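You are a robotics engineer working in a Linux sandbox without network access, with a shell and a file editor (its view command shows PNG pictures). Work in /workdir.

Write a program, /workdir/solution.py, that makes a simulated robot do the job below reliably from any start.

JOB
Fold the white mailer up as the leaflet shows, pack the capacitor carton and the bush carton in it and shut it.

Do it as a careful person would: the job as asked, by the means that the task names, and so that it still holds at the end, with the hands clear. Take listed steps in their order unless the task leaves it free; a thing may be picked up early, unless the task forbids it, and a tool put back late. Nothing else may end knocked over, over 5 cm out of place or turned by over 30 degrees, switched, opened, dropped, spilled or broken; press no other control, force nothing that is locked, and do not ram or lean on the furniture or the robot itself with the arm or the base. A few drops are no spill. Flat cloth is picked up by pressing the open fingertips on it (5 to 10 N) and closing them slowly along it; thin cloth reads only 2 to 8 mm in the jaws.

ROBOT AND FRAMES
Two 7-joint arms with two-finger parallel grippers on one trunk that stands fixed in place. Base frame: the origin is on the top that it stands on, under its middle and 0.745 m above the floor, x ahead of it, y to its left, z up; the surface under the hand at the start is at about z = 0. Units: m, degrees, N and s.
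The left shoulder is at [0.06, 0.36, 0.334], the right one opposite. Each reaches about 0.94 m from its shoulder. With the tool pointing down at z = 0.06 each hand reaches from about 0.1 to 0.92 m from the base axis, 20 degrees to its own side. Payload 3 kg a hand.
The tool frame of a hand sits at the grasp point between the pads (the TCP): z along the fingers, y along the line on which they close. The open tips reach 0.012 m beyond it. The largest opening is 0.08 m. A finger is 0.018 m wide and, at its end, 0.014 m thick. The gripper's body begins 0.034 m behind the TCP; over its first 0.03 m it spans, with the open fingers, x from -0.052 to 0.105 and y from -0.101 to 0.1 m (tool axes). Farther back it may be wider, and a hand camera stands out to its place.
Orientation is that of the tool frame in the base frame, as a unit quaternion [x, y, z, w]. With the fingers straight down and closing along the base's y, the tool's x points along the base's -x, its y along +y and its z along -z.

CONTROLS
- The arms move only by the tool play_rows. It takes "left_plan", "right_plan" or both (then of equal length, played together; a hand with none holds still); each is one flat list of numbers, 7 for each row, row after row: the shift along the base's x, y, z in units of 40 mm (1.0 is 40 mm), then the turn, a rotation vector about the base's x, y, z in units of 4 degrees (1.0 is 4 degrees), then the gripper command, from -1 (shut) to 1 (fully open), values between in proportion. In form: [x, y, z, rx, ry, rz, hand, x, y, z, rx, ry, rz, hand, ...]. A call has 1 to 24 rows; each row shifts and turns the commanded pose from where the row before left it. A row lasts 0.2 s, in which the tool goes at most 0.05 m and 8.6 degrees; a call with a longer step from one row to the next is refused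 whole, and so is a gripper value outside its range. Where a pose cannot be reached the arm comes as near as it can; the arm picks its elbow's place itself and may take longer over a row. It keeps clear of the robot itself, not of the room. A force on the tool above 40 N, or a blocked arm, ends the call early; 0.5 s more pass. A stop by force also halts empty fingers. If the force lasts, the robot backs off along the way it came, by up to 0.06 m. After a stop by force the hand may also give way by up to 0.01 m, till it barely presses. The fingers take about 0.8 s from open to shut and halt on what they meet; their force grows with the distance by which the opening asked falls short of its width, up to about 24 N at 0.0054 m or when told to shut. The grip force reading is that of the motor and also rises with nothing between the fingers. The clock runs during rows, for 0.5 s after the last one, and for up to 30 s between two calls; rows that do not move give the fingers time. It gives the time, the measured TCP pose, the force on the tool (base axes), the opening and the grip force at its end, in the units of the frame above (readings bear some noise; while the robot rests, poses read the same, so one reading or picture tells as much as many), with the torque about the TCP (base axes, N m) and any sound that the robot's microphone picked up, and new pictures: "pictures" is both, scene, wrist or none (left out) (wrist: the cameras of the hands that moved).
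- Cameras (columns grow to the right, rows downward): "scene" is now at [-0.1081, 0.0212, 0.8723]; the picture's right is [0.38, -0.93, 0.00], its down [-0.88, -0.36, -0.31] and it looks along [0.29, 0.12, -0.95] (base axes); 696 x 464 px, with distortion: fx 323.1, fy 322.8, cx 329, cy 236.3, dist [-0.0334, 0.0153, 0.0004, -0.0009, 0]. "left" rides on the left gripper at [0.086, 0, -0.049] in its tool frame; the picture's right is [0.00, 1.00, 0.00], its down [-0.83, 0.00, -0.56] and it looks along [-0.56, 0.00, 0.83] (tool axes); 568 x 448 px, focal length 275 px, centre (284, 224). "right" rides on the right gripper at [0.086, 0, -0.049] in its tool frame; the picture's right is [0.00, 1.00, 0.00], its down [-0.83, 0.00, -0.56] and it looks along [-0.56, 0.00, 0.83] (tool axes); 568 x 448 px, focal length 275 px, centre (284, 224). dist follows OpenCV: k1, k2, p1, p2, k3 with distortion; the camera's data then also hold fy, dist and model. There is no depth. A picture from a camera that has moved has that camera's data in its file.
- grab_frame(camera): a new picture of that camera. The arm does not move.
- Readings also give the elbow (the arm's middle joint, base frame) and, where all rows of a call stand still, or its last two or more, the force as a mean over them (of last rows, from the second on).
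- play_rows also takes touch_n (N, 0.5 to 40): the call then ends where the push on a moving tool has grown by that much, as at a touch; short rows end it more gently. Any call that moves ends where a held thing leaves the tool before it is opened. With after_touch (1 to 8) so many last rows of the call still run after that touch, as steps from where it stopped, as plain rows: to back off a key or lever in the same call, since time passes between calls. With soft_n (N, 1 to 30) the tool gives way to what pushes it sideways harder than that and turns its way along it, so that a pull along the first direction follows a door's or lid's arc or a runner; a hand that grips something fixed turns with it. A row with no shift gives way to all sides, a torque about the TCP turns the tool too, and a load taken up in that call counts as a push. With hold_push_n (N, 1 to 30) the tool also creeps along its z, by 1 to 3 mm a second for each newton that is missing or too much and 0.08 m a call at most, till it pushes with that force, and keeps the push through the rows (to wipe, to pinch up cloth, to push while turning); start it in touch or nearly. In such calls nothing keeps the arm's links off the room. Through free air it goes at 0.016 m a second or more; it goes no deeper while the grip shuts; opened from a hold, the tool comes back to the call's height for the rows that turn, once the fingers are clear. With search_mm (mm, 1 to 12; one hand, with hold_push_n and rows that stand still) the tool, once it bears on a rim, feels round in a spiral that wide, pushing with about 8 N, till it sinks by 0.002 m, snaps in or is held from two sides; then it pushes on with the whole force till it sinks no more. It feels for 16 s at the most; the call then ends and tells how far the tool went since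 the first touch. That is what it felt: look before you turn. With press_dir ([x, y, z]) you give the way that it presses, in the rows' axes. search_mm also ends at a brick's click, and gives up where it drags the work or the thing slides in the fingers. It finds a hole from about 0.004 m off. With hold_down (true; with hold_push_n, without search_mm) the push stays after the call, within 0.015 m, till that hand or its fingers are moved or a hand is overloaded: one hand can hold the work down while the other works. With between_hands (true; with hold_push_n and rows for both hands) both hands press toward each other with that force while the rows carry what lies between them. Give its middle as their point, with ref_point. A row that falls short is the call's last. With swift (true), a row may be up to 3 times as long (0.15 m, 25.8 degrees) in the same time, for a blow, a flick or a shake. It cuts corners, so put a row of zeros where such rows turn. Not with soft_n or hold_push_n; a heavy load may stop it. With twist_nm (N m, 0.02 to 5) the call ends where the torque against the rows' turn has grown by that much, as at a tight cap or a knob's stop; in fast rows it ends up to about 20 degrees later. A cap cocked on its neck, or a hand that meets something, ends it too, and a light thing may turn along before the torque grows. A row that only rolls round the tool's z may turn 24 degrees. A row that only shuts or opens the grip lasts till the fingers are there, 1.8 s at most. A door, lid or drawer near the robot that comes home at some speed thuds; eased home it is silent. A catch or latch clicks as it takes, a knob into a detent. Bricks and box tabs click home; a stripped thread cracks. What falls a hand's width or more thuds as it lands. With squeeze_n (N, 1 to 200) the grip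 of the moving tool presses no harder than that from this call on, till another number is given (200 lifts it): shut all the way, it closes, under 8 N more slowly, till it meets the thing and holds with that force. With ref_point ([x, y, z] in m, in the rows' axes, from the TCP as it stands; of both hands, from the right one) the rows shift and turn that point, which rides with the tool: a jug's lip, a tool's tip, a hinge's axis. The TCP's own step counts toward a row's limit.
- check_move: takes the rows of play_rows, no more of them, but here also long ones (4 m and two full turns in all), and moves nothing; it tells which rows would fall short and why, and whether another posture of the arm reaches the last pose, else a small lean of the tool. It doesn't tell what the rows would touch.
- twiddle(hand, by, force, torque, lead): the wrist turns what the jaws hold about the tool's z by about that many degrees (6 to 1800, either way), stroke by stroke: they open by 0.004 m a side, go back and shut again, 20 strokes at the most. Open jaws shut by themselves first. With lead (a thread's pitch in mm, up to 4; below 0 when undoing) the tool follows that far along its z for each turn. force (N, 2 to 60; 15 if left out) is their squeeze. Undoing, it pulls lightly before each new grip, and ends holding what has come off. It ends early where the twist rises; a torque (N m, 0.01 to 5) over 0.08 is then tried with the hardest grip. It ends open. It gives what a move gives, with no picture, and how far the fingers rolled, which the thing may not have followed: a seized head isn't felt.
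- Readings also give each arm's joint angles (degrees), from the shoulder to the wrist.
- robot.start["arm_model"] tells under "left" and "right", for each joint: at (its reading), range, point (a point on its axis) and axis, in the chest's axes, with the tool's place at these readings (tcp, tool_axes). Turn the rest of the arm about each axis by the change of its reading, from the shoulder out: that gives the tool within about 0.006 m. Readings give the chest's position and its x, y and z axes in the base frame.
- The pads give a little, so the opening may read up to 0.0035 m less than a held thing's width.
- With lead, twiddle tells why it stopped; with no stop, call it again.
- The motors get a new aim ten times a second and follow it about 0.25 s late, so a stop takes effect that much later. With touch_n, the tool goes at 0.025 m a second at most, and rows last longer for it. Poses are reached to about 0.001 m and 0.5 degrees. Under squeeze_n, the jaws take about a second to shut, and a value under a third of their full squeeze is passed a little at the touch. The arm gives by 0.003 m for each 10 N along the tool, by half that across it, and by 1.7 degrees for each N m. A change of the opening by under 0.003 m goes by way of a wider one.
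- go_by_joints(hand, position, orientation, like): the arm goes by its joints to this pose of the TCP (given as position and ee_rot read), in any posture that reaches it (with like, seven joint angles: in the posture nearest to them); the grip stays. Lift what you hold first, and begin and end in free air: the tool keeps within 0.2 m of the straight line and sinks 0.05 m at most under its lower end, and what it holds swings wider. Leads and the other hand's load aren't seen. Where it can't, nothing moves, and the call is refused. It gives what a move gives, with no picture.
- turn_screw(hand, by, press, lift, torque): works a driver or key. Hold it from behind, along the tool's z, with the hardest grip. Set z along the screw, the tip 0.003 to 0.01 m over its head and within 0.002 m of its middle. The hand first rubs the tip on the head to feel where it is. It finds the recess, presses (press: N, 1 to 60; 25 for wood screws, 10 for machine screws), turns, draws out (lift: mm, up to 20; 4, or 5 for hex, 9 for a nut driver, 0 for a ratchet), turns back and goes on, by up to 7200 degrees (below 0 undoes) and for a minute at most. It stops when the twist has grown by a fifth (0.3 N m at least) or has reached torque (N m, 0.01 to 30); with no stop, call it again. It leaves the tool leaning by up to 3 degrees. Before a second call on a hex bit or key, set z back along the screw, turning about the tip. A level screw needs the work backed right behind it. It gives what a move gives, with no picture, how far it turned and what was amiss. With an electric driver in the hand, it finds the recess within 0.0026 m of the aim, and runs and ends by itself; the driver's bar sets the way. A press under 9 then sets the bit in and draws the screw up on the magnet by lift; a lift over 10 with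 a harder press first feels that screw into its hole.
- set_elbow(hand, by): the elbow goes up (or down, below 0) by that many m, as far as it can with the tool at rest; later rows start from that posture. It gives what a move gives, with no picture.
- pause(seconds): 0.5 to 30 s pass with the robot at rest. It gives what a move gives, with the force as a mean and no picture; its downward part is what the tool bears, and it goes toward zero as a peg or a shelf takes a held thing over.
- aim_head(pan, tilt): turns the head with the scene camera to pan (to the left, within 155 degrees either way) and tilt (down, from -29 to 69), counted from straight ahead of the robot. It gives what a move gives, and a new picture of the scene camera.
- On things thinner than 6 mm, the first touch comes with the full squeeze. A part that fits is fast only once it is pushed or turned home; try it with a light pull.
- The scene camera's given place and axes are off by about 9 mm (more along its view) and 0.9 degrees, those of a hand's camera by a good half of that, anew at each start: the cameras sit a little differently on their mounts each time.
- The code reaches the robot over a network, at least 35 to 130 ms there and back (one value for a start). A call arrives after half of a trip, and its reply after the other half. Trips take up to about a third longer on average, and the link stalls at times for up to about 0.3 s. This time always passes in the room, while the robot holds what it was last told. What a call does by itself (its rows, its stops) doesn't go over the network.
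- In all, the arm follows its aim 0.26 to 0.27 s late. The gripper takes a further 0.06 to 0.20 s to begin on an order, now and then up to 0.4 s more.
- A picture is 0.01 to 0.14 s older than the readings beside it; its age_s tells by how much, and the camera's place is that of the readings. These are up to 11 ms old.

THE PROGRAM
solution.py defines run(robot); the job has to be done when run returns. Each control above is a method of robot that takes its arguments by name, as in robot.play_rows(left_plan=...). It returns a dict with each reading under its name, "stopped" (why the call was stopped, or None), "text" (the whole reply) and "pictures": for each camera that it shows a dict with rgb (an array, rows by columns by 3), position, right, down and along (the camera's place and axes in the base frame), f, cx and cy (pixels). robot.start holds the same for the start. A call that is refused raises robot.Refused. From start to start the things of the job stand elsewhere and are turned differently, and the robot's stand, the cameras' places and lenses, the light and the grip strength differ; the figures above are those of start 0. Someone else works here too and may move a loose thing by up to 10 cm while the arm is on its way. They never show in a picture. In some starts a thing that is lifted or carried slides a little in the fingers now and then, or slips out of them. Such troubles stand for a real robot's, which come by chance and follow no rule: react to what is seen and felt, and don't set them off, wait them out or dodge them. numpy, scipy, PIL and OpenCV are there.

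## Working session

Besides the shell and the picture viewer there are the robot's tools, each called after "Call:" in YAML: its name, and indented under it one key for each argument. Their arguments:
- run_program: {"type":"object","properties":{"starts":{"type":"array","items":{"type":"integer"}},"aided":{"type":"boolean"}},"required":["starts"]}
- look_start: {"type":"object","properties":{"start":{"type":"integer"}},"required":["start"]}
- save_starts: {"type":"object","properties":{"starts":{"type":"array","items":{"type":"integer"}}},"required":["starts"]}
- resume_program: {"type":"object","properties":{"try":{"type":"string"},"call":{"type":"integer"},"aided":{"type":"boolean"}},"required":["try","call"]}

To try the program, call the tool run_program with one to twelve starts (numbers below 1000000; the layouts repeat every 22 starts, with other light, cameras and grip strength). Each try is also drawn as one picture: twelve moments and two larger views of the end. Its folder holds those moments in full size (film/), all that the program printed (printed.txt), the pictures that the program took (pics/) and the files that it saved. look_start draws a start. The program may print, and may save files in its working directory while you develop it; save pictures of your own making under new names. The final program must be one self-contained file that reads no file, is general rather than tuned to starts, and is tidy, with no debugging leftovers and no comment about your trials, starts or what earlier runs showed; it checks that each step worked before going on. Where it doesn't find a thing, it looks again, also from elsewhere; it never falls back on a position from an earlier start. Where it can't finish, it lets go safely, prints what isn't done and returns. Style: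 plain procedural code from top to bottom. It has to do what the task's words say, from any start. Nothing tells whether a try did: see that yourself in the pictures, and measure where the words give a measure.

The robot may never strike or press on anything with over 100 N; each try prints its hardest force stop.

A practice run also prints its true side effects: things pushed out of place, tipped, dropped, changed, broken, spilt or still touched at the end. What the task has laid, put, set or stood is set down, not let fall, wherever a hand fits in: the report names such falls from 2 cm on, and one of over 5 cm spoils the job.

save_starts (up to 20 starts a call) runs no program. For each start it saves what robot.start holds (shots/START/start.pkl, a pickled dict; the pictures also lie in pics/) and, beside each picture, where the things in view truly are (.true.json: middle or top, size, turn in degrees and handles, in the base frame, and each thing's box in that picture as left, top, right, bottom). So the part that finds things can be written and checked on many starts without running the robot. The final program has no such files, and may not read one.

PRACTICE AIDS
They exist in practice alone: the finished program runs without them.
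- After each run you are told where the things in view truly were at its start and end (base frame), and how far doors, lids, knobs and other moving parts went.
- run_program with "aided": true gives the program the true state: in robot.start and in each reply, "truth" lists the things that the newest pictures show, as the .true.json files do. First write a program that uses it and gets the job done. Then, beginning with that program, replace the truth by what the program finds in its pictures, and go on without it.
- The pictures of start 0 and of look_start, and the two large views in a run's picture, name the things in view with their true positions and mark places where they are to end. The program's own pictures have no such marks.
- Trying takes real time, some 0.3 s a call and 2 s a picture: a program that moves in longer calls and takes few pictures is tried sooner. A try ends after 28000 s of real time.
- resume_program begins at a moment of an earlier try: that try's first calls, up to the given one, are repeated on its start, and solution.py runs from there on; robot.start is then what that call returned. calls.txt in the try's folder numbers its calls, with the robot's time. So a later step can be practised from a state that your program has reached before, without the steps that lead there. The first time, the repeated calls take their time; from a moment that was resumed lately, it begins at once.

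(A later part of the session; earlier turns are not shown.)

Call:
run_program:
  starts: [44,26,49,28,29,33,34,36,60,40,41,42]
  aided: true

```text
start 44: the program ran to its end; ended at 1148 s after 748 calls; force stops 0; side effects: none; picture: runs/130_start44/film.png
truly, at the start (base frame, m): white mailer middle [0.19, -0.055, 0.002], turned 111.0 degrees; capacitor carton middle [0.035, 0.228, 0.009], turned -47.0 degrees; white mailer inside top [0.187, -0.057, 0.003], turned 111.0 degrees; bush carton middle [0.17, 0.215, 0.009], turned -129.0 degrees; mailer leaflet middle [0.495, -0.199, 0.133], turned -80.0 degrees; switch base leaflet middle [0.579, 0.662, 0.468], turned -90.0 degrees; yellow t-shirt middle [0.311, 0.308, 0.032], its own corners (two of the hem, then the upper outer ends) [[0.29, 0.365, 0.001], [0.337, 0.315, 0.001], [0.301, 0.202, 0.004], [0.275, 0.28, 0.001]], the middle of its top edge [0.278, 0.293, 0.059], 18% lying open; green shorts middle [0.601, 0.264, 0.031], its own corners (two of the hem, then the upper outer ends) [[0.638, 0.233, 0.001], [0.675, 0.33, 0.002], [0.484, 0.33, 0.002], [0.559, 0.211, 0.002]], the middle of its top edge [0.5, 0.178, 0.001], 22% lying open; white mailer left front ear middle [0.304, -0.127, 0.002], turned to -0.0 degrees (shut 90.0, open 0.0); white mailer front wall middle [0.267, -0.026, 0.002], turned to 0.0 degrees (shut 90.0, open 0.0)
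truly, at the end (base frame, m): white mailer middle [0.116, 0.008, 0.002], turned 99.0 degrees; capacitor carton middle [0.127, -0.028, 0.012], turned 8.0 degrees; white mailer inside top [0.112, 0.008, 0.003], turned 99.0 degrees; bush carton middle [0.117, 0.036, 0.012], turned 10.0 degrees; white mailer left wall top middle [0.129, -0.076, 0.061], turned to 78.6 degrees (shut 90.0, open 0.0); white mailer left front ear middle [0.162, -0.071, 0.032], turned to 89.4 degrees (shut 90.0, open 0.0); white mailer left lid wing middle [0.126, -0.065, 0.037], turned to 99.0 degrees (shut 90.0, open 0.0); white mailer left inner wall middle [0.129, -0.072, 0.033], turned to 100.6 degrees (shut 90.0, open 0.0); white mailer left outer wall middle [0.13, -0.079, 0.031], turned to 89.6 degrees (shut 90.0, open 0.0); white mailer front wall middle [0.171, 0.017, 0.031], turned to 83.5 degrees (shut 90.0, open 0.0); white mailer lid middle [0.115, 0.008, 0.058], turned to 91.7 degrees (shut 90.0, open 0.0); white mailer tuck flap middle [0.165, 0.016, 0.03], turned to 87.6 degrees (shut 90.0, open 0.0); white mailer back wall middle [0.064, 0.0, 0.031], turned to 90.7 degrees (shut 90.0, open 0.0); white mailer right wall top middle [0.103, 0.093, 0.061], turned to 77.5 degrees (shut 90.0, open 0.0); white mailer right lid wing middle [0.103, 0.081, 0.037], turned to 99.2 degrees (shut 90.0, open 0.0); white mailer right front ear middle [0.135, 0.098, 0.032], turned to 89.4 degrees (shut 90.0, open 0.0)
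truly, parts that move: white mailer left front ear turns from 90 (shut) to 0 (open) degrees: -0 at the start, -1.6 to 153.6 on the way, 89.4 at the end; white mailer front wall turns from 90 (shut) to 0 (open) degrees: 0 at the start, 0 to 125.4 on the way, 83.5 at the end; white mailer left inner wall turns from 90 (shut) to 0 (open) degrees: 0 at the start, 0 to 127.9 on the way, 100.6 at the end; white mailer left wall top turns from 90 (shut) to 0 (open) degrees: 0 at the start, -0.6 to 81.9 on the way, 78.6 at the end; white mailer left outer wall turns from 90 (shut) to 0 (open) degrees: -0 at the start, -0.1 to 90.4 on the way, 89.6 at the end; white mailer right front ear turns from 90 (shut) to 0 (open) degrees: -0 at the start, -1.2 to 155.4 on the way, 89.4 at the end; white mailer right inner wall turns from 90 (shut) to 0 (open) degrees: 0 at the start, 0 to 128 on the way, 101.4 at the end; white mailer right wall top turns from 90 (shut) to 0 (open) degrees: 0 at the start, -2.2 to 83.8 on the way, 77.5 at the end
While packing the capacitor carton: the capacitor carton is not seen where it was
The mailer is folded, packed and shut.

start 26: the program ran to its end; ended at 1147 s after 777 calls; force stops 0; side effects: none; picture: runs/130_start26/film.png
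truly, at the start (base frame, m): white mailer middle [0.132, -0.086, 0.002], turned -89.0 degrees; capacitor carton middle [0.167, 0.244, 0.009], turned -69.0 degrees; white mailer inside top [0.136, -0.086, 0.003], turned -89.0 degrees; bush carton middle [0.21, 0.151, 0.009], turned -71.0 degrees; mailer leaflet middle [0.519, -0.132, 0.133], turned -108.0 degrees; yellow t-shirt middle [0.311, 0.308, 0.032], its own corners (two of the hem, then the upper outer ends) [[0.29, 0.365, 0.001], [0.337, 0.315, 0.001], [0.301, 0.202, 0.004], [0.275, 0.28, 0.001]], the middle of its top edge [0.278, 0.293, 0.059], 18% lying open; green shorts middle [0.601, 0.264, 0.031], its own corners (two of the hem, then the upper outer ends) [[0.638, 0.233, 0.001], [0.675, 0.33, 0.002], [0.484, 0.33, 0.002], [0.559, 0.211, 0.002]], the middle of its top edge [0.5, 0.178, 0.001], 22% lying open; white mailer tuck flap middle [0.371, -0.081, 0.002], turned to -0.0 degrees (shut 90.0, open 0.0); switch base leaflet middle [0.579, 0.662, 0.468], turned -90.0 degrees; white mailer lid middle [0.294, -0.083, 0.002], turned to -0.0 degrees (shut 90.0, open 0.0); white mailer left lid wing middle [0.292, 0.016, 0.002], turned to 0.0 degrees (shut 90.0, open 0.0); white mailer right lid wing middle [0.297, -0.181, 0.002], turned to 0.0 degrees (shut 90.0, open 0.0)
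truly, at the end (base frame, m): white mailer middle [0.115, 0.007, 0.002], turned 100.0 degrees; capacitor carton middle [0.127, -0.026, 0.012], turned 10.0 degrees; white mailer inside top [0.111, 0.006, 0.003], turned 100.0 degrees; bush carton middle [0.118, 0.037, 0.012], turned 10.0 degrees; white mailer left wall top middle [0.13, -0.077, 0.061], turned to 85.4 degrees (shut 90.0, open 0.0); white mailer left front ear middle [0.162, -0.071, 0.032], turned to 89.4 degrees (shut 90.0, open 0.0); white mailer left lid wing middle [0.128, -0.066, 0.039], turned to 98.9 degrees (shut 90.0, open 0.0); white mailer left inner wall middle [0.129, -0.074, 0.032], turned to 93.8 degrees (shut 90.0, open 0.0); white mailer left outer wall middle [0.13, -0.081, 0.031], turned to 89.5 degrees (shut 90.0, open 0.0); white mailer tuck flap middle [0.164, 0.016, 0.034], turned to 89.9 degrees (shut 90.0, open 0.0); white mailer lid middle [0.114, 0.006, 0.06], turned to 89.1 degrees (shut 90.0, open 0.0); white mailer front wall middle [0.169, 0.017, 0.031], turned to 83.4 degrees (shut 90.0, open 0.0); white mailer back wall middle [0.064, -0.003, 0.031], turned to 91.3 degrees (shut 90.0, open 0.0); white mailer right wall top middle [0.099, 0.09, 0.061], turned to 84.9 degrees (shut 90.0, open 0.0); white mailer right lid wing middle [0.101, 0.079, 0.039], turned to 99.0 degrees (shut 90.0, open 0.0); white mailer right front ear middle [0.132, 0.096, 0.032], turned to 89.4 degrees (shut 90.0, open 0.0)
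truly, parts that move: white mailer tuck flap turns from 90 (shut) to 0 (open) degrees: -0 at the start, -0.2 to 114.5 on the way, 89.9 at the end; white mailer lid turns from 90 (shut) to 0 (open) degrees: -0 at the start, -6.4 to 89.1 on the way, 89.1 at the end; white mailer left lid wing turns from 90 (shut) to 0 (open) degrees: 0 at the start, -7.7 to 172 on the way, 98.9 at the end; white mailer right lid wing turns from 90 (shut) to 0 (open) degrees: 0 at the start, -2.9 to 172 on the way, 99 at the end; white mailer right back ear turns from 90 (shut) to 0 (open) degrees: 0 at the start, 0 to 145.8 on the way, 89.4 at the end; white mailer left back ear turns from 90 (shut) to 0 (open) degrees: 0 at the start, -0.1 to 152.4 on the way, 89.5 at the end; white mailer left inner wall turns from 90 (shut) to 0 (open) degrees: 0 at the start, 0 to 129.1 on the way, 93.8 at the end; white mailer left wall top turns from 90 (shut) to 0 (open) degrees: 0 at the start, -1.9 to 89.1 on the way, 85.4 at the end
The mailer is folded, packed and shut.

start 49: the program ran to its end; ended at 1173 s after 721 calls; force stops 0; side effects: none; picture: runs/130_start49/film.png
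truly, at the start (base frame, m): white mailer middle [0.169, -0.024, 0.002], turned 159.0 degrees; capacitor carton middle [0.013, 0.199, 0.009], turned -82.0 degrees; white mailer inside top [0.168, -0.028, 0.003], turned 159.0 degrees; bush carton middle [0.138, 0.209, 0.009], turned 47.0 degrees; mailer leaflet middle [0.483, -0.14, 0.133], turned -103.0 degrees; switch base leaflet middle [0.578, 0.662, 0.468], turned -90.0 degrees; white mailer left inner wall middle [0.341, -0.089, 0.002], turned to 0.0 degrees (shut 90.0, open 0.0); white mailer left front ear middle [0.299, 0.013, 0.002], turned to -0.0 degrees (shut 90.0, open 0.0); green shorts middle [0.601, 0.265, 0.031], its own corners (two of the hem, then the upper outer ends) [[0.638, 0.234, 0.001], [0.675, 0.331, 0.002], [0.484, 0.33, 0.002], [0.559, 0.211, 0.002]], the middle of its top edge [0.5, 0.178, 0.001], 22% lying open; white mailer left wall top middle [0.31, -0.077, 0.002], turned to 0.0 degrees (shut 90.0, open 0.0); yellow t-shirt middle [0.311, 0.308, 0.032], its own corners (two of the hem, then the upper outer ends) [[0.29, 0.365, 0.001], [0.337, 0.315, 0.001], [0.301, 0.202, 0.004], [0.275, 0.28, 0.001]], the middle of its top edge [0.278, 0.293, 0.059], 18% lying open; white mailer left outer wall middle [0.28, -0.066, 0.002], turned to -0.0 degrees (shut 90.0, open 0.0); white mailer front wall middle [0.198, 0.053, 0.002], turned to 0.0 degrees (shut 90.0, open 0.0); white mailer left back ear middle [0.242, -0.137, 0.002], turned to 0.0 degrees (shut 90.0, open 0.0)
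truly, at the end (base frame, m): white mailer middle [0.116, 0.008, 0.002], turned 100.0 degrees; capacitor carton middle [0.129, -0.024, 0.012], turned 8.0 degrees; white mailer inside top [0.112, 0.008, 0.003], turned 100.0 degrees; bush carton middle [0.116, 0.036, 0.012], turned -169.0 degrees; white mailer left wall top middle [0.13, -0.076, 0.061], turned to 84.9 degrees (shut 90.0, open 0.0); white mailer left front ear middle [0.163, -0.07, 0.032], turned to 89.4 degrees (shut 90.0, open 0.0); white mailer left lid wing middle [0.128, -0.064, 0.038], turned to 99.0 degrees (shut 90.0, open 0.0); white mailer left inner wall middle [0.13, -0.072, 0.032], turned to 94.4 degrees (shut 90.0, open 0.0); white mailer left outer wall middle [0.131, -0.079, 0.031], turned to 89.5 degrees (shut 90.0, open 0.0); white mailer tuck flap middle [0.165, 0.017, 0.032], turned to 89.2 degrees (shut 90.0, open 0.0); white mailer lid middle [0.115, 0.008, 0.059], turned to 90.0 degrees (shut 90.0, open 0.0); white mailer front wall middle [0.171, 0.018, 0.031], turned to 83.4 degrees (shut 90.0, open 0.0); white mailer back wall middle [0.064, -0.001, 0.031], turned to 91.2 degrees (shut 90.0, open 0.0); white mailer right wall top middle [0.101, 0.092, 0.061], turned to 78.7 degrees (shut 90.0, open 0.0); white mailer right lid wing middle [0.102, 0.081, 0.038], turned to 99.4 degrees (shut 90.0, open 0.0); white mailer right front ear middle [0.133, 0.098, 0.032], turned to 89.4 degrees (shut 90.0, open 0.0)
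truly, parts that move: white mailer left inner wall turns from 90 (shut) to 0 (open) degrees: 0 at the start, 0 to 128.3 on the way, 94.4 at the end; white mailer left front ear turns from 90 (shut) to 0 (open) degrees: -0 at the start, -0.4 to 156.6 on the way, 89.4 at the end; white mailer left wall top turns from 90 (shut) to 0 (open) degrees: 0 at the start, -2 to 89 on the way, 84.9 at the end; white mailer left outer wall turns from 90 (shut) to 0 (open) degrees: -0 at the start, -0 to 90.5 on the way, 89.5 at the end; white mailer front wall turns from 90 (shut) to 0 (open) degrees: 0 at the start, 0 to 127.2 on the way, 83.4 at the end; white mailer left back ear turns from 90 (shut) to 0 (open) degrees: 0 at the start, -0.1 to 155.7 on the way, 89.5 at the end; white mailer left lid wing turns from 90 (shut) to 0 (open) degrees: 0 at the start, -7 to 172 on the way, 99 at the end; white mailer right front ear turns from 90 (shut) to 0 (open) degrees: -0 at the start, -0 to 155 on the way, 89.4 at the end
While packing the bush carton: the bush carton is not seen where it was
The mailer is folded, packed and shut.

start 28: the program ran to its end; ended at 1151 s after 730 calls; force stops 0; side effects: none; picture: runs/130_start28/film.png
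truly, at the start (base frame, m): white mailer middle [0.195, -0.129, 0.002], turned 145.0 degrees; capacitor carton middle [0.13, 0.21, 0.009], turned 10.0 degrees; white mailer inside top [0.193, -0.133, 0.003], turned 145.0 degrees; bush carton middle [0.024, 0.174, 0.009], turned 154.0 degrees; mailer leaflet middle [0.501, -0.177, 0.133], turned -89.0 degrees; green shorts middle [0.601, 0.265, 0.031], its own corners (two of the hem, then the upper outer ends) [[0.638, 0.234, 0.001], [0.675, 0.331, 0.002], [0.484, 0.33, 0.002], [0.559, 0.211, 0.002]], the middle of its top edge [0.5, 0.178, 0.001], 22% lying open; white mailer left inner wall middle [0.346, -0.233, 0.002], turned to 0.0 degrees (shut 90.0, open 0.0); white mailer left wall top middle [0.319, -0.215, 0.002], turned to 0.0 degrees (shut 90.0, open 0.0); yellow t-shirt middle [0.311, 0.308, 0.032], its own corners (two of the hem, then the upper outer ends) [[0.29, 0.365, 0.001], [0.337, 0.315, 0.001], [0.301, 0.202, 0.004], [0.275, 0.28, 0.001]], the middle of its top edge [0.278, 0.293, 0.059], 18% lying open; white mailer left front ear middle [0.33, -0.124, 0.002], turned to -0.0 degrees (shut 90.0, open 0.0); white mailer left outer wall middle [0.292, -0.196, 0.002], turned to -0.0 degrees (shut 90.0, open 0.0); white mailer left back ear middle [0.238, -0.257, 0.002], turned to 0.0 degrees (shut 90.0, open 0.0)
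truly, at the end (base frame, m): white mailer middle [0.116, 0.009, 0.002], turned 101.0 degrees; capacitor carton middle [0.132, -0.024, 0.012], turned -171.0 degrees; white mailer inside top [0.113, 0.008, 0.003], turned 101.0 degrees; bush carton middle [0.121, 0.04, 0.012], turned -169.0 degrees; white mailer left wall top middle [0.132, -0.075, 0.061], turned to 85.7 degrees (shut 90.0, open 0.0); white mailer left front ear middle [0.165, -0.069, 0.032], turned to 89.4 degrees (shut 90.0, open 0.0); white mailer left lid wing middle [0.129, -0.064, 0.038], turned to 98.8 degrees (shut 90.0, open 0.0); white mailer left inner wall middle [0.132, -0.071, 0.032], turned to 93.6 degrees (shut 90.0, open 0.0); white mailer left outer wall middle [0.133, -0.078, 0.031], turned to 89.5 degrees (shut 90.0, open 0.0); white mailer lid middle [0.115, 0.008, 0.06], turned to 90.8 degrees (shut 90.0, open 0.0); white mailer tuck flap middle [0.165, 0.018, 0.033], turned to 88.2 degrees (shut 90.0, open 0.0); white mailer front wall middle [0.171, 0.019, 0.031], turned to 83.4 degrees (shut 90.0, open 0.0); white mailer back wall middle [0.065, -0.001, 0.031], turned to 90.1 degrees (shut 90.0, open 0.0); white mailer right wall top middle [0.101, 0.092, 0.061], turned to 77.6 degrees (shut 90.0, open 0.0); white mailer right lid wing middle [0.101, 0.081, 0.038], turned to 99.1 degrees (shut 90.0, open 0.0); white mailer right front ear middle [0.133, 0.098, 0.032], turned to 89.4 degrees (shut 90.0, open 0.0)
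truly, parts that move: white mailer left inner wall turns from 90 (shut) to 0 (open) degrees: 0 at the start, 0 to 128.9 on the way, 93.6 at the end; white mailer left wall top turns from 90 (shut) to 0 (open) degrees: 0 at the start, -2.2 to 89.6 on the way, 85.7 at the end; white mailer left front ear turns from 90 (shut) to 0 (open) degrees: -0 at the start, -0.1 to 156.8 on the way, 89.4 at the end; white mailer left outer wall turns from 90 (shut) to 0 (open) degrees: -0 at the start, -0.1 to 90.5 on the way, 89.5 at the end; white mailer left back ear turns from 90 (shut) to 0 (open) degrees: 0 at the start, -0.1 to 154.3 on the way, 89.5 at the end; white mailer left lid wing turns from 90 (shut) to 0 (open) degrees: 0 at the start, -6.5 to 172 on the way, 98.8 at the end; white mailer front wall turns from 90 (shut) to 0 (open) degrees: 0 at the start, 0 to 125.9 on the way, 83.4 at the end; white mailer right front ear turns from 90 (shut) to 0 (open) degrees: -0 at the start, -0 to 154.2 on the way, 89.4 at the end
While clearing the table: out of reach
The mailer is folded, packed and shut.

start 29: the program ran to its end; ended at 1086 s after 650 calls; force stops 0; side effects: none; picture: runs/130_start29/film.png
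truly, at the start (base frame, m): white mailer middle [0.199, -0.273, 0.002], turned 80.0 degrees; capacitor carton middle [0.285, -0.654, 0.009], turned 165.0 degrees; white mailer inside top [0.195, -0.273, 0.003], turned 80.0 degrees; bush carton middle [0.132, -0.67, 0.009], turned 44.0 degrees; yellow t-shirt middle [-0.011, -0.708, 0.032], its own corners (two of the hem, then the upper outer ends) [[0.01, -0.765, 0.001], [-0.037, -0.715, 0.001], [-0.001, -0.602, 0.004], [0.025, -0.68, 0.001]], the middle of its top edge [0.022, -0.693, 0.059], 18% lying open; white mailer right front ear middle [0.297, -0.182, 0.002], turned to -0.0 degrees (shut 90.0, open 0.0); white mailer right inner wall middle [0.232, -0.093, 0.002], turned to 0.0 degrees (shut 90.0, open 0.0); patterned pencil case middle [0.746, 0.217, -0.017], turned -90.0 degrees; white mailer right wall top middle [0.226, -0.125, 0.002], turned to 0.0 degrees (shut 90.0, open 0.0); white mailer left inner wall middle [0.166, -0.454, 0.002], turned to 0.0 degrees (shut 90.0, open 0.0); white mailer right outer wall middle [0.22, -0.157, 0.002], turned to -0.0 degrees (shut 90.0, open 0.0); green shorts middle [-0.301, -0.664, 0.031], its own corners (two of the hem, then the upper outer ends) [[-0.338, -0.633, 0.001], [-0.375, -0.73, 0.002], [-0.184, -0.73, 0.002], [-0.259, -0.611, 0.002]], the middle of its top edge [-0.2, -0.578, 0.001], 22% lying open
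truly, at the end (base frame, m): white mailer middle [0.115, 0.006, 0.002], turned 102.0 degrees; capacitor carton middle [0.131, -0.024, 0.012], turned 12.0 degrees; white mailer inside top [0.111, 0.005, 0.003], turned 102.0 degrees; bush carton middle [0.118, 0.036, 0.012], turned -169.0 degrees; white mailer left wall top middle [0.133, -0.077, 0.061], turned to 83.6 degrees (shut 90.0, open 0.0); white mailer left front ear middle [0.165, -0.07, 0.032], turned to 89.4 degrees (shut 90.0, open 0.0); white mailer left lid wing middle [0.13, -0.066, 0.037], turned to 99.0 degrees (shut 90.0, open 0.0); white mailer left inner wall middle [0.132, -0.073, 0.032], turned to 95.6 degrees (shut 90.0, open 0.0); white mailer left outer wall middle [0.133, -0.08, 0.031], turned to 89.6 degrees (shut 90.0, open 0.0); white mailer lid middle [0.114, 0.006, 0.059], turned to 90.8 degrees (shut 90.0, open 0.0); white mailer front wall middle [0.169, 0.018, 0.031], turned to 83.6 degrees (shut 90.0, open 0.0); white mailer tuck flap middle [0.164, 0.017, 0.031], turned to 88.5 degrees (shut 90.0, open 0.0); white mailer back wall middle [0.064, -0.005, 0.031], turned to 91.3 degrees (shut 90.0, open 0.0); white mailer right wall top middle [0.097, 0.089, 0.061], turned to 87.1 degrees (shut 90.0, open 0.0); white mailer right lid wing middle [0.098, 0.078, 0.037], turned to 99.1 degrees (shut 90.0, open 0.0); white mailer right front ear middle [0.129, 0.096, 0.032], turned to 89.4 degrees (shut 90.0, open 0.0)
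truly, parts that move: white mailer right front ear turns from 90 (shut) to 0 (open) degrees: -0 at the start, -0 to 154 on the way, 89.4 at the end; white mailer right inner wall turns from 90 (shut) to 0 (open) degrees: 0 at the start, 0 to 129.5 on the way, 91.8 at the end; white mailer right wall top turns from 90 (shut) to 0 (open) degrees: 0 at the start, -2.2 to 89.8 on the way, 87.1 at the end; white mailer left inner wall turns from 90 (shut) to 0 (open) degrees: 0 at the start, 0 to 128 on the way, 95.6 at the end; white mailer right outer wall turns from 90 (shut) to 0 (open) degrees: -0 at the start, -0 to 90.6 on the way, 89.5 at the end; white mailer left wall top turns from 90 (shut) to 0 (open) degrees: 0 at the start, -0.7 to 87.6 on the way, 83.6 at the end; white mailer left front ear turns from 90 (shut) to 0 (open) degrees: -0 at the start, -0 to 157.6 on the way, 89.4 at the end; white mailer left outer wall turns from 90 (shut) to 0 (open) degrees: -0 at the start, -0 to 90.4 on the way, 89.6 at the end
The mailer is folded, packed and shut.

start 33: the program ran to its end; ended at 1105 s after 653 calls; force stops 0; side effects: none; picture: runs/130_start33/film.png
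truly, at the start (base frame, m): white mailer middle [0.244, -0.288, 0.002], turned 32.0 degrees; capacitor carton middle [0.289, -0.556, 0.009], turned 143.0 degrees; white mailer inside top [0.242, -0.285, 0.003], turned 32.0 degrees; bush carton middle [0.2, -0.568, 0.009], turned -174.0 degrees; yellow t-shirt middle [0.089, -0.708, 0.032], its own corners (two of the hem, then the upper outer ends) [[0.11, -0.765, 0.001], [0.063, -0.715, 0.001], [0.099, -0.602, 0.004], [0.124, -0.68, 0.001]], the middle of its top edge [0.122, -0.693, 0.059], 18% lying open; white mailer right inner wall middle [0.4, -0.192, 0.002], turned to 0.0 degrees (shut 90.0, open 0.0); switch base leaflet middle [-0.179, -1.062, 0.468], turned 90.0 degrees; white mailer right wall top middle [0.373, -0.209, 0.002], turned to 0.0 degrees (shut 90.0, open 0.0); white mailer right outer wall middle [0.345, -0.226, 0.002], turned to -0.0 degrees (shut 90.0, open 0.0); white mailer right back ear middle [0.294, -0.163, 0.002], turned to 0.0 degrees (shut 90.0, open 0.0); green shorts middle [-0.201, -0.664, 0.031], its own corners (two of the hem, then the upper outer ends) [[-0.238, -0.633, 0.001], [-0.275, -0.73, 0.002], [-0.084, -0.73, 0.002], [-0.16, -0.611, 0.002]], the middle of its top edge [-0.1, -0.578, 0.001], 22% lying open; white mailer right front ear middle [0.379, -0.3, 0.002], turned to -0.0 degrees (shut 90.0, open 0.0); white mailer right lid wing middle [0.243, -0.098, 0.002], turned to 0.0 degrees (shut 90.0, open 0.0)
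truly, at the end (base frame, m): white mailer middle [0.114, 0.006, 0.002], turned 102.0 degrees; capacitor carton middle [0.133, -0.024, 0.012], turned 10.0 degrees; white mailer inside top [0.111, 0.005, 0.003], turned 102.0 degrees; bush carton middle [0.117, 0.035, 0.012], turned 12.0 degrees; white mailer left wall top middle [0.132, -0.078, 0.061], turned to 84.9 degrees (shut 90.0, open 0.0); white mailer left front ear middle [0.164, -0.071, 0.032], turned to 89.4 degrees (shut 90.0, open 0.0); white mailer left lid wing middle [0.129, -0.066, 0.038], turned to 99.0 degrees (shut 90.0, open 0.0); white mailer left inner wall middle [0.131, -0.074, 0.032], turned to 94.3 degrees (shut 90.0, open 0.0); white mailer left outer wall middle [0.133, -0.081, 0.031], turned to 89.5 degrees (shut 90.0, open 0.0); white mailer lid middle [0.114, 0.006, 0.06], turned to 89.8 degrees (shut 90.0, open 0.0); white mailer tuck flap middle [0.164, 0.016, 0.033], turned to 89.4 degrees (shut 90.0, open 0.0); white mailer front wall middle [0.169, 0.017, 0.031], turned to 83.6 degrees (shut 90.0, open 0.0); white mailer back wall middle [0.064, -0.005, 0.031], turned to 91.3 degrees (shut 90.0, open 0.0); white mailer right wall top middle [0.097, 0.089, 0.061], turned to 85.8 degrees (shut 90.0, open 0.0); white mailer right lid wing middle [0.099, 0.078, 0.038], turned to 99.1 degrees (shut 90.0, open 0.0); white mailer right front ear middle [0.129, 0.096, 0.032], turned to 89.4 degrees (shut 90.0, open 0.0)
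truly, parts that move: white mailer right inner wall turns from 90 (shut) to 0 (open) degrees: 0 at the start, 0 to 129.1 on the way, 93.1 at the end; white mailer right wall top turns from 90 (shut) to 0 (open) degrees: 0 at the start, -2 to 87.3 on the way, 85.8 at the end; white mailer right outer wall turns from 90 (shut) to 0 (open) degrees: -0 at the start, -0 to 90.5 on the way, 89.5 at the end; white mailer right back ear turns from 90 (shut) to 0 (open) degrees: 0 at the start, 0 to 145.4 on the way, 89.4 at the end; white mailer right front ear turns from 90 (shut) to 0 (open) degrees: -0 at the start, -0 to 157.4 on the way, 89.4 at the end; white mailer right lid wing turns from 90 (shut) to 0 (open) degrees: 0 at the start, -2.8 to 172 on the way, 99.1 at the end; white mailer left front ear turns from 90 (shut) to 0 (open) degrees: -0 at the start, -0 to 157.6 on the way, 89.4 at the end; white mailer front wall turns from 90 (shut) to 0 (open) degrees: 0 at the start, 0 to 124 on the way, 83.6 at the end
The mailer is folded, packed and shut.

start 34: the program ran to its end; ended at 1091 s after 684 calls; force stops 0; side effects: none; picture: runs/130_start34/film.png
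truly, at the start (base frame, m): white mailer middle [0.208, -0.271, 0.002], turned 65.0 degrees; capacitor carton middle [0.236, -0.744, 0.009], turned -161.0 degrees; white mailer inside top [0.204, -0.27, 0.003], turned 65.0 degrees; bush carton middle [0.184, -0.593, 0.009], turned -166.0 degrees; yellow t-shirt middle [-0.011, -0.708, 0.032], its own corners (two of the hem, then the upper outer ends) [[0.01, -0.765, 0.001], [-0.037, -0.715, 0.001], [-0.001, -0.602, 0.004], [0.025, -0.68, 0.001]], the middle of its top edge [0.022, -0.693, 0.059], 18% lying open; white mailer right inner wall middle [0.285, -0.105, 0.002], turned to 0.0 degrees (shut 90.0, open 0.0); white mailer right front ear middle [0.326, -0.207, 0.002], turned to -0.0 degrees (shut 90.0, open 0.0); white mailer right wall top middle [0.271, -0.134, 0.002], turned to 0.0 degrees (shut 90.0, open 0.0); white mailer right outer wall middle [0.257, -0.164, 0.002], turned to -0.0 degrees (shut 90.0, open 0.0); white mailer right back ear middle [0.18, -0.14, 0.002], turned to 0.0 degrees (shut 90.0, open 0.0); white mailer front wall middle [0.282, -0.306, 0.002], turned to 0.0 degrees (shut 90.0, open 0.0)
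truly, at the end (base frame, m): white mailer middle [0.116, 0.007, 0.002], turned 101.0 degrees; capacitor carton middle [0.129, -0.025, 0.012], turned 11.0 degrees; white mailer inside top [0.112, 0.006, 0.003], turned 101.0 degrees; bush carton middle [0.12, 0.036, 0.012], turned 9.0 degrees; white mailer left wall top middle [0.132, -0.077, 0.061], turned to 83.3 degrees (shut 90.0, open 0.0); white mailer left front ear middle [0.164, -0.07, 0.032], turned to 89.4 degrees (shut 90.0, open 0.0); white mailer left lid wing middle [0.129, -0.066, 0.037], turned to 98.9 degrees (shut 90.0, open 0.0); white mailer left inner wall middle [0.131, -0.073, 0.032], turned to 96.0 degrees (shut 90.0, open 0.0); white mailer left outer wall middle [0.132, -0.08, 0.031], turned to 89.6 degrees (shut 90.0, open 0.0); white mailer front wall middle [0.17, 0.018, 0.031], turned to 83.3 degrees (shut 90.0, open 0.0); white mailer lid middle [0.115, 0.007, 0.058], turned to 91.3 degrees (shut 90.0, open 0.0); white mailer tuck flap middle [0.165, 0.016, 0.03], turned to 88.1 degrees (shut 90.0, open 0.0); white mailer back wall middle [0.065, -0.003, 0.031], turned to 91.3 degrees (shut 90.0, open 0.0); white mailer right wall top middle [0.099, 0.09, 0.061], turned to 82.0 degrees (shut 90.0, open 0.0); white mailer right lid wing middle [0.101, 0.079, 0.037], turned to 99.1 degrees (shut 90.0, open 0.0); white mailer right front ear middle [0.131, 0.097, 0.032], turned to 89.4 degrees (shut 90.0, open 0.0)
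truly, parts that move: white mailer right inner wall turns from 90 (shut) to 0 (open) degrees: 0 at the start, 0 to 129 on the way, 96.8 at the end; white mailer right front ear turns from 90 (shut) to 0 (open) degrees: -0 at the start, -0 to 156.8 on the way, 89.4 at the end; white mailer right wall top turns from 90 (shut) to 0 (open) degrees: 0 at the start, -2.2 to 83.7 on the way, 82 at the end; white mailer right outer wall turns from 90 (shut) to 0 (open) degrees: -0 at the start, -0 to 90.4 on the way, 89.5 at the end; white mailer right back ear turns from 90 (shut) to 0 (open) degrees: 0 at the start, -0.1 to 146.4 on the way, 89.4 at the end; white mailer front wall turns from 90 (shut) to 0 (open) degrees: 0 at the start, 0 to 125.8 on the way, 83.3 at the end; white mailer left inner wall turns from 90 (shut) to 0 (open) degrees: 0 at the start, -0.7 to 130.1 on the way, 96 at the end; white mailer left wall top turns from 90 (shut) to 0 (open) degrees: 0 at the start, -2.1 to 87.4 on the way, 83.3 at the end
While packing the capacitor carton: the capacitor carton is not seen where it was
The mailer is folded, packed and shut.

start 36: the program ran to its end; ended at 1070 s after 676 calls; force stops 0; side effects: none; picture: runs/130_start36/film.png
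truly, at the start (base frame, m): white mailer middle [0.283, -0.33, 0.002], turned 83.0 degrees; capacitor carton middle [0.321, -0.609, 0.009], turned -71.0 degrees; white mailer inside top [0.279, -0.329, 0.003], turned 83.0 degrees; bush carton middle [0.257, -0.694, 0.009], turned -164.0 degrees; white mailer left front ear middle [0.349, -0.447, 0.002], turned to -0.0 degrees (shut 90.0, open 0.0); white mailer front wall middle [0.364, -0.34, 0.002], turned to 0.0 degrees (shut 90.0, open 0.0); white mailer left outer wall middle [0.268, -0.447, 0.002], turned to -0.0 degrees (shut 90.0, open 0.0); white mailer left wall top middle [0.263, -0.479, 0.002], turned to 0.0 degrees (shut 90.0, open 0.0); white mailer left inner wall middle [0.259, -0.511, 0.002], turned to 0.0 degrees (shut 90.0, open 0.0); white mailer right front ear middle [0.376, -0.233, 0.002], turned to -0.0 degrees (shut 90.0, open 0.0); white mailer back wall middle [0.201, -0.319, 0.002], turned to -0.0 degrees (shut 90.0, open 0.0); white mailer right outer wall middle [0.298, -0.213, 0.002], turned to -0.0 degrees (shut 90.0, open 0.0); white mailer right wall top middle [0.302, -0.18, 0.002], turned to 0.0 degrees (shut 90.0, open 0.0); white mailer right back ear middle [0.216, -0.213, 0.002], turned to 0.0 degrees (shut 90.0, open 0.0); white mailer right inner wall middle [0.306, -0.148, 0.002], turned to 0.0 degrees (shut 90.0, open 0.0); white mailer lid middle [0.121, -0.309, 0.002], turned to -0.0 degrees (shut 90.0, open 0.0)
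truly, at the end (base frame, m): white mailer middle [0.115, 0.01, 0.002], turned 101.0 degrees; capacitor carton middle [0.128, -0.021, 0.012], turned 11.0 degrees; white mailer inside top [0.111, 0.009, 0.003], turned 101.0 degrees; bush carton middle [0.12, 0.04, 0.012], turned 11.0 degrees; white mailer left wall top middle [0.131, -0.074, 0.061], turned to 83.3 degrees (shut 90.0, open 0.0); white mailer left front ear middle [0.163, -0.068, 0.032], turned to 89.4 degrees (shut 90.0, open 0.0); white mailer left lid wing middle [0.129, -0.063, 0.039], turned to 98.7 degrees (shut 90.0, open 0.0); white mailer left inner wall middle [0.13, -0.07, 0.032], turned to 95.9 degrees (shut 90.0, open 0.0); white mailer left outer wall middle [0.132, -0.077, 0.031], turned to 89.6 degrees (shut 90.0, open 0.0); white mailer tuck flap middle [0.165, 0.019, 0.035], turned to 90.5 degrees (shut 90.0, open 0.0); white mailer lid middle [0.115, 0.01, 0.061], turned to 88.4 degrees (shut 90.0, open 0.0); white mailer front wall middle [0.17, 0.02, 0.031], turned to 83.7 degrees (shut 90.0, open 0.0); white mailer back wall middle [0.064, 0.0, 0.031], turned to 91.3 degrees (shut 90.0, open 0.0); white mailer right wall top middle [0.099, 0.093, 0.061], turned to 81.3 degrees (shut 90.0, open 0.0); white mailer right lid wing middle [0.102, 0.082, 0.039], turned to 99.0 degrees (shut 90.0, open 0.0); white mailer right front ear middle [0.131, 0.099, 0.032], turned to 89.4 degrees (shut 90.0, open 0.0)
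truly, parts that move: white mailer left front ear turns from 90 (shut) to 0 (open) degrees: -0 at the start, -0 to 156 on the way, 89.4 at the end; white mailer front wall turns from 90 (shut) to 0 (open) degrees: 0 at the start, 0 to 124.3 on the way, 83.7 at the end; white mailer left outer wall turns from 90 (shut) to 0 (open) degrees: -0 at the start, -0 to 90.7 on the way, 89.6 at the end; white mailer left wall top turns from 90 (shut) to 0 (open) degrees: 0 at the start, -1.3 to 87.4 on the way, 83.3 at the end; white mailer left inner wall turns from 90 (shut) to 0 (open) degrees: 0 at the start, 0 to 129.3 on the way, 95.9 at the end; white mailer right front ear turns from 90 (shut) to 0 (open) degrees: -0 at the start, -0 to 157.7 on the way, 89.4 at the end; white mailer back wall turns from 90 (shut) to 0 (open) degrees: -0 at the start, -0 to 131.9 on the way, 91.3 at the end; white mailer right outer wall turns from 90 (shut) to 0 (open) degrees: -0 at the start, -0.1 to 90.5 on the way, 89.5 at the end
While packing the capacitor carton: stopped (right hand): the held thing left the tool; the commanded pose is now the measured one
The mailer is folded, packed and shut.

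start 60: the program ran to its end; ended at 1159 s after 721 calls; force stops 1, the hardest at 40 N; side effects: none; picture: runs/130_start60/film.png
truly, at the start (base frame, m): white mailer middle [0.184, -0.014, 0.002], turned -166.0 degrees; capacitor carton middle [0.056, 0.179, 0.009], turned 145.0 degrees; white mailer inside top [0.185, -0.018, 0.003], turned -166.0 degrees; bush carton middle [0.14, 0.196, 0.009], turned 85.0 degrees; mailer leaflet middle [0.496, -0.129, 0.133], turned -96.0 degrees; yellow t-shirt middle [0.311, 0.308, 0.032], its own corners (two of the hem, then the upper outer ends) [[0.29, 0.365, 0.001], [0.337, 0.315, 0.001], [0.301, 0.202, 0.004], [0.275, 0.28, 0.001]], the middle of its top edge [0.278, 0.293, 0.059], 18% lying open; green shorts middle [0.601, 0.265, 0.031], its own corners (two of the hem, then the upper outer ends) [[0.638, 0.234, 0.001], [0.675, 0.331, 0.002], [0.484, 0.33, 0.002], [0.559, 0.211, 0.002]], the middle of its top edge [0.5, 0.178, 0.001], 22% lying open; white mailer left inner wall middle [0.361, 0.029, 0.002], turned to 0.0 degrees (shut 90.0, open 0.0); switch base leaflet middle [0.578, 0.662, 0.468], turned -90.0 degrees; white mailer left wall top middle [0.33, 0.022, 0.002], turned to 0.0 degrees (shut 90.0, open 0.0); white mailer left outer wall middle [0.298, 0.014, 0.002], turned to -0.0 degrees (shut 90.0, open 0.0); white mailer left back ear middle [0.308, -0.067, 0.002], turned to 0.0 degrees (shut 90.0, open 0.0); white mailer left front ear middle [0.269, 0.09, 0.002], turned to -0.0 degrees (shut 90.0, open 0.0); white mailer left lid wing middle [0.318, -0.149, 0.002], turned to 0.0 degrees (shut 90.0, open 0.0)
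truly, at the end (base frame, m): white mailer middle [0.115, 0.006, 0.002], turned 100.0 degrees; capacitor carton middle [0.129, -0.026, 0.012], turned -170.0 degrees; white mailer inside top [0.111, 0.006, 0.003], turned 100.0 degrees; bush carton middle [0.117, 0.036, 0.012], turned -170.0 degrees; white mailer left wall top middle [0.129, -0.078, 0.061], turned to 79.6 degrees (shut 90.0, open 0.0); white mailer left front ear middle [0.161, -0.072, 0.032], turned to 89.4 degrees (shut 90.0, open 0.0); white mailer left lid wing middle [0.127, -0.066, 0.039], turned to 98.9 degrees (shut 90.0, open 0.0); white mailer left inner wall middle [0.128, -0.074, 0.033], turned to 99.6 degrees (shut 90.0, open 0.0); white mailer left outer wall middle [0.129, -0.081, 0.031], turned to 89.6 degrees (shut 90.0, open 0.0); white mailer tuck flap middle [0.164, 0.015, 0.033], turned to 89.7 degrees (shut 90.0, open 0.0); white mailer lid middle [0.114, 0.006, 0.06], turned to 89.4 degrees (shut 90.0, open 0.0); white mailer front wall middle [0.17, 0.015, 0.031], turned to 83.3 degrees (shut 90.0, open 0.0); white mailer left back ear middle [0.1, -0.083, 0.029], turned to 89.5 degrees (shut 90.0, open 0.0); white mailer back wall middle [0.063, -0.002, 0.031], turned to 91.3 degrees (shut 90.0, open 0.0); white mailer right wall top middle [0.1, 0.09, 0.061], turned to 86.3 degrees (shut 90.0, open 0.0); white mailer right lid wing middle [0.102, 0.079, 0.039], turned to 99.2 degrees (shut 90.0, open 0.0)
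truly, parts that move: white mailer left inner wall turns from 90 (shut) to 0 (open) degrees: 0 at the start, 0 to 120.1 on the way, 99.6 at the end; white mailer left wall top turns from 90 (shut) to 0 (open) degrees: 0 at the start, -0.5 to 83 on the way, 79.6 at the end; white mailer left outer wall turns from 90 (shut) to 0 (open) degrees: -0 at the start, -0.3 to 90.5 on the way, 89.6 at the end; white mailer left back ear turns from 90 (shut) to 0 (open) degrees: 0 at the start, -0.1 to 154.9 on the way, 89.5 at the end; white mailer left front ear turns from 90 (shut) to 0 (open) degrees: -0 at the start, -0 to 155.4 on the way, 89.4 at the end; white mailer left lid wing turns from 90 (shut) to 0 (open) degrees: 0 at the start, -8.4 to 172 on the way, 98.9 at the end; white mailer lid turns from 90 (shut) to 0 (open) degrees: -0 at the start, -6.7 to 89.4 on the way, 89.4 at the end; white mailer tuck flap turns from 90 (shut) to 0 (open) degrees: -0 at the start, -0.9 to 111.2 on the way, 89.7 at the end
The mailer is folded, packed and shut.

start 40: the program ran to its end; ended at 1120 s after 664 calls; force stops 0; side effects: none; picture: runs/130_start40/film.png
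truly, at the start (base frame, m): white mailer middle [0.211, -0.292, 0.002], turned 78.0 degrees; capacitor carton middle [0.172, -0.611, 0.009], turned -172.0 degrees; white mailer inside top [0.207, -0.292, 0.003], turned 78.0 degrees; bush carton middle [0.182, -0.751, 0.009], turned -14.0 degrees; yellow t-shirt middle [-0.011, -0.708, 0.032], its own corners (two of the hem, then the upper outer ends) [[0.01, -0.765, 0.001], [-0.037, -0.715, 0.001], [-0.001, -0.602, 0.004], [0.025, -0.68, 0.001]], the middle of its top edge [0.022, -0.693, 0.059], 18% lying open; white mailer left inner wall middle [0.172, -0.471, 0.002], turned to 0.0 degrees (shut 90.0, open 0.0); white mailer right front ear middle [0.313, -0.204, 0.002], turned to -0.0 degrees (shut 90.0, open 0.0); white mailer left wall top middle [0.179, -0.44, 0.002], turned to 0.0 degrees (shut 90.0, open 0.0); green shorts middle [-0.301, -0.664, 0.031], its own corners (two of the hem, then the upper outer ends) [[-0.338, -0.633, 0.001], [-0.375, -0.73, 0.002], [-0.184, -0.73, 0.002], [-0.259, -0.611, 0.002]], the middle of its top edge [-0.2, -0.578, 0.001], 22% lying open; white mailer right inner wall middle [0.25, -0.113, 0.002], turned to 0.0 degrees (shut 90.0, open 0.0)
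truly, at the end (base frame, m): white mailer middle [0.115, 0.005, 0.002], turned 101.0 degrees; capacitor carton middle [0.127, -0.024, 0.012], turned 10.0 degrees; white mailer inside top [0.111, 0.005, 0.003], turned 101.0 degrees; bush carton middle [0.118, 0.034, 0.012], turned -170.0 degrees; white mailer left wall top middle [0.131, -0.078, 0.061], turned to 84.6 degrees (shut 90.0, open 0.0); white mailer left front ear middle [0.164, -0.072, 0.032], turned to 89.4 degrees (shut 90.0, open 0.0); white mailer left lid wing middle [0.129, -0.067, 0.039], turned to 99.2 degrees (shut 90.0, open 0.0); white mailer left inner wall middle [0.131, -0.074, 0.032], turned to 94.7 degrees (shut 90.0, open 0.0); white mailer left outer wall middle [0.132, -0.081, 0.031], turned to 89.5 degrees (shut 90.0, open 0.0); white mailer tuck flap middle [0.164, 0.015, 0.034], turned to 90.0 degrees (shut 90.0, open 0.0); white mailer lid middle [0.115, 0.005, 0.06], turned to 89.1 degrees (shut 90.0, open 0.0); white mailer front wall middle [0.17, 0.016, 0.031], turned to 83.4 degrees (shut 90.0, open 0.0); white mailer left back ear middle [0.103, -0.084, 0.029], turned to 89.5 degrees (shut 90.0, open 0.0); white mailer back wall middle [0.064, -0.005, 0.031], turned to 91.3 degrees (shut 90.0, open 0.0); white mailer right wall top middle [0.098, 0.089, 0.061], turned to 86.7 degrees (shut 90.0, open 0.0); white mailer right lid wing middle [0.101, 0.078, 0.039], turned to 99.2 degrees (shut 90.0, open 0.0)
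truly, parts that move: white mailer left inner wall turns from 90 (shut) to 0 (open) degrees: 0 at the start, 0 to 128.5 on the way, 94.7 at the end; white mailer right front ear turns from 90 (shut) to 0 (open) degrees: -0 at the start, -0 to 159 on the way, 89.4 at the end; white mailer left wall top turns from 90 (shut) to 0 (open) degrees: 0 at the start, -2.4 to 87.2 on the way, 84.6 at the end; white mailer right inner wall turns from 90 (shut) to 0 (open) degrees: 0 at the start, 0 to 128.5 on the way, 92.2 at the end; white mailer left outer wall turns from 90 (shut) to 0 (open) degrees: -0 at the start, -0 to 90.5 on the way, 89.5 at the end; white mailer left front ear turns from 90 (shut) to 0 (open) degrees: -0 at the start, -0 to 157.3 on the way, 89.4 at the end; white mailer front wall turns from 90 (shut) to 0 (open) degrees: 0 at the start, 0 to 124.8 on the way, 83.4 at the end; white mailer right wall top turns from 90 (shut) to 0 (open) degrees: 0 at the start, -2.3 to 89.4 on the way, 86.7 at the end
The mailer is folded, packed and shut.

start 41: the program ran to its end; ended at 1160 s after 694 calls; force stops 0; side effects: none; picture: runs/130_start41/film.png
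truly, at the start (base frame, m): white mailer middle [0.183, -0.098, 0.002], turned 132.0 degrees; capacitor carton middle [0.038, 0.157, 0.009], turned -174.0 degrees; white mailer inside top [0.18, -0.101, 0.003], turned 132.0 degrees; bush carton middle [0.143, 0.163, 0.009], turned 113.0 degrees; mailer leaflet middle [0.501, -0.195, 0.133], turned -78.0 degrees; green shorts middle [0.601, 0.264, 0.031], its own corners (two of the hem, then the upper outer ends) [[0.638, 0.233, 0.001], [0.675, 0.33, 0.002], [0.484, 0.33, 0.002], [0.559, 0.211, 0.002]], the middle of its top edge [0.5, 0.178, 0.001], 22% lying open; white mailer left inner wall middle [0.305, -0.235, 0.002], turned to 0.0 degrees (shut 90.0, open 0.0); white mailer left front ear middle [0.315, -0.125, 0.002], turned to -0.0 degrees (shut 90.0, open 0.0); white mailer left wall top middle [0.284, -0.211, 0.002], turned to 0.0 degrees (shut 90.0, open 0.0); switch base leaflet middle [0.579, 0.662, 0.468], turned -90.0 degrees; white mailer left outer wall middle [0.262, -0.186, 0.002], turned to -0.0 degrees (shut 90.0, open 0.0); yellow t-shirt middle [0.311, 0.308, 0.032], its own corners (two of the hem, then the upper outer ends) [[0.29, 0.365, 0.001], [0.337, 0.315, 0.001], [0.301, 0.202, 0.004], [0.275, 0.28, 0.001]], the middle of its top edge [0.278, 0.293, 0.059], 18% lying open; white mailer left back ear middle [0.195, -0.232, 0.002], turned to 0.0 degrees (shut 90.0, open 0.0); white mailer front wall middle [0.244, -0.044, 0.002], turned to 0.0 degrees (shut 90.0, open 0.0)
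truly, at the end (base frame, m): white mailer middle [0.115, 0.006, 0.002], turned 101.0 degrees; capacitor carton middle [0.128, -0.024, 0.012], turned 12.0 degrees; white mailer inside top [0.111, 0.005, 0.003], turned 101.0 degrees; bush carton middle [0.117, 0.036, 0.012], turned -168.0 degrees; white mailer left wall top middle [0.132, -0.078, 0.061], turned to 82.2 degrees (shut 90.0, open 0.0); white mailer left front ear middle [0.164, -0.071, 0.032], turned to 89.4 degrees (shut 90.0, open 0.0); white mailer left lid wing middle [0.129, -0.066, 0.038], turned to 99.1 degrees (shut 90.0, open 0.0); white mailer left inner wall middle [0.131, -0.074, 0.032], turned to 97.0 degrees (shut 90.0, open 0.0); white mailer left outer wall middle [0.133, -0.081, 0.031], turned to 89.6 degrees (shut 90.0, open 0.0); white mailer lid middle [0.115, 0.006, 0.059], turned to 90.1 degrees (shut 90.0, open 0.0); white mailer front wall middle [0.17, 0.017, 0.031], turned to 83.6 degrees (shut 90.0, open 0.0); white mailer tuck flap middle [0.165, 0.016, 0.032], turned to 89.1 degrees (shut 90.0, open 0.0); white mailer back wall middle [0.065, -0.004, 0.031], turned to 91.3 degrees (shut 90.0, open 0.0); white mailer right wall top middle [0.099, 0.09, 0.061], turned to 82.1 degrees (shut 90.0, open 0.0); white mailer right lid wing middle [0.101, 0.078, 0.038], turned to 99.1 degrees (shut 90.0, open 0.0); white mailer right front ear middle [0.131, 0.096, 0.032], turned to 89.4 degrees (shut 90.0, open 0.0)
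truly, parts that move: white mailer left inner wall turns from 90 (shut) to 0 (open) degrees: 0 at the start, 0 to 128.2 on the way, 97 at the end; white mailer left front ear turns from 90 (shut) to 0 (open) degrees: -0 at the start, -0.1 to 158.3 on the way, 89.4 at the end; white mailer left wall top turns from 90 (shut) to 0 (open) degrees: 0 at the start, -2.4 to 85.7 on the way, 82.2 at the end; white mailer left outer wall turns from 90 (shut) to 0 (open) degrees: -0 at the start, -0 to 90.5 on the way, 89.6 at the end; white mailer left back ear turns from 90 (shut) to 0 (open) degrees: 0 at the start, -0.1 to 155.8 on the way, 89.5 at the end; white mailer front wall turns from 90 (shut) to 0 (open) degrees: 0 at the start, 0 to 127 on the way, 83.6 at the end; white mailer left lid wing turns from 90 (shut) to 0 (open) degrees: 0 at the start, -6.4 to 172 on the way, 99.1 at the end; white mailer right front ear turns from 90 (shut) to 0 (open) degrees: -0 at the start, -0 to 156.7 on the way, 89.4 at the end
The mailer is folded, packed and shut.

start 42: the program ran to its end; ended at 1042 s after 632 calls; force stops 0; side effects: none; picture: runs/130_start42/film.png
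truly, at the start (base frame, m): white mailer middle [0.292, -0.315, 0.002], turned 105.0 degrees; capacitor carton middle [0.239, -0.62, 0.009], turned -25.0 degrees; white mailer inside top [0.288, -0.316, 0.003], turned 105.0 degrees; bush carton middle [0.384, -0.581, 0.009], turned -111.0 degrees; white mailer left front ear middle [0.397, -0.399, 0.002], turned to -0.0 degrees (shut 90.0, open 0.0); white mailer left outer wall middle [0.322, -0.429, 0.002], turned to -0.0 degrees (shut 90.0, open 0.0); white mailer left wall top middle [0.33, -0.461, 0.002], turned to 0.0 degrees (shut 90.0, open 0.0); white mailer front wall middle [0.371, -0.294, 0.002], turned to 0.0 degrees (shut 90.0, open 0.0); white mailer left inner wall middle [0.338, -0.492, 0.002], turned to 0.0 degrees (shut 90.0, open 0.0); white mailer left back ear middle [0.241, -0.44, 0.002], turned to 0.0 degrees (shut 90.0, open 0.0); white mailer back wall middle [0.212, -0.336, 0.002], turned to -0.0 degrees (shut 90.0, open 0.0); white mailer right front ear middle [0.343, -0.19, 0.002], turned to -0.0 degrees (shut 90.0, open 0.0); white mailer right outer wall middle [0.262, -0.201, 0.002], turned to -0.0 degrees (shut 90.0, open 0.0); white mailer lid middle [0.135, -0.356, 0.002], turned to -0.0 degrees (shut 90.0, open 0.0); white mailer right back ear middle [0.187, -0.231, 0.002], turned to 0.0 degrees (shut 90.0, open 0.0); white mailer right wall top middle [0.254, -0.169, 0.002], turned to 0.0 degrees (shut 90.0, open 0.0)
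truly, at the end (base frame, m): white mailer middle [0.117, 0.006, 0.002], turned 102.0 degrees; capacitor carton middle [0.13, -0.026, 0.012], turned -167.0 degrees; white mailer inside top [0.113, 0.006, 0.003], turned 102.0 degrees; bush carton middle [0.118, 0.036, 0.012], turned 12.0 degrees; white mailer left wall top middle [0.134, -0.077, 0.061], turned to 85.0 degrees (shut 90.0, open 0.0); white mailer left front ear middle [0.166, -0.07, 0.032], turned to 89.4 degrees (shut 90.0, open 0.0); white mailer left lid wing middle [0.129, -0.066, 0.038], turned to 98.9 degrees (shut 90.0, open 0.0); white mailer left inner wall middle [0.133, -0.073, 0.032], turned to 94.3 degrees (shut 90.0, open 0.0); white mailer left outer wall middle [0.135, -0.08, 0.031], turned to 89.5 degrees (shut 90.0, open 0.0); white mailer lid middle [0.114, 0.006, 0.059], turned to 92.4 degrees (shut 90.0, open 0.0); white mailer front wall middle [0.171, 0.018, 0.031], turned to 83.6 degrees (shut 90.0, open 0.0); white mailer tuck flap middle [0.165, 0.016, 0.032], turned to 86.7 degrees (shut 90.0, open 0.0); white mailer back wall middle [0.065, -0.004, 0.031], turned to 89.3 degrees (shut 90.0, open 0.0); white mailer right wall top middle [0.099, 0.09, 0.061], turned to 83.4 degrees (shut 90.0, open 0.0); white mailer right lid wing middle [0.099, 0.078, 0.038], turned to 99.1 degrees (shut 90.0, open 0.0); white mailer right front ear middle [0.131, 0.096, 0.032], turned to 89.4 degrees (shut 90.0, open 0.0)
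truly, parts that move: white mailer left front ear turns from 90 (shut) to 0 (open) degrees: -0 at the start, -0 to 158.7 on the way, 89.4 at the end; white mailer left outer wall turns from 90 (shut) to 0 (open) degrees: -0 at the start, -0 to 90.5 on the way, 89.5 at the end; white mailer left wall top turns from 90 (shut) to 0 (open) degrees: 0 at the start, -0.7 to 88.9 on the way, 85 at the end; white mailer front wall turns from 90 (shut) to 0 (open) degrees: 0 at the start, 0 to 125.8 on the way, 83.6 at the end; white mailer left inner wall turns from 90 (shut) to 0 (open) degrees: 0 at the start, 0 to 129.5 on the way, 94.3 at the end; white mailer left back ear turns from 90 (shut) to 0 (open) degrees: 0 at the start, -0.1 to 154.5 on the way, 89.4 at the end; white mailer back wall turns from 90 (shut) to 0 (open) degrees: -0 at the start, -0 to 133.3 on the way, 89.3 at the end; white mailer right front ear turns from 90 (shut) to 0 (open) degrees: -0 at the start, -0 to 155.3 on the way, 89.4 at the end
The mailer is folded, packed and shut.
```

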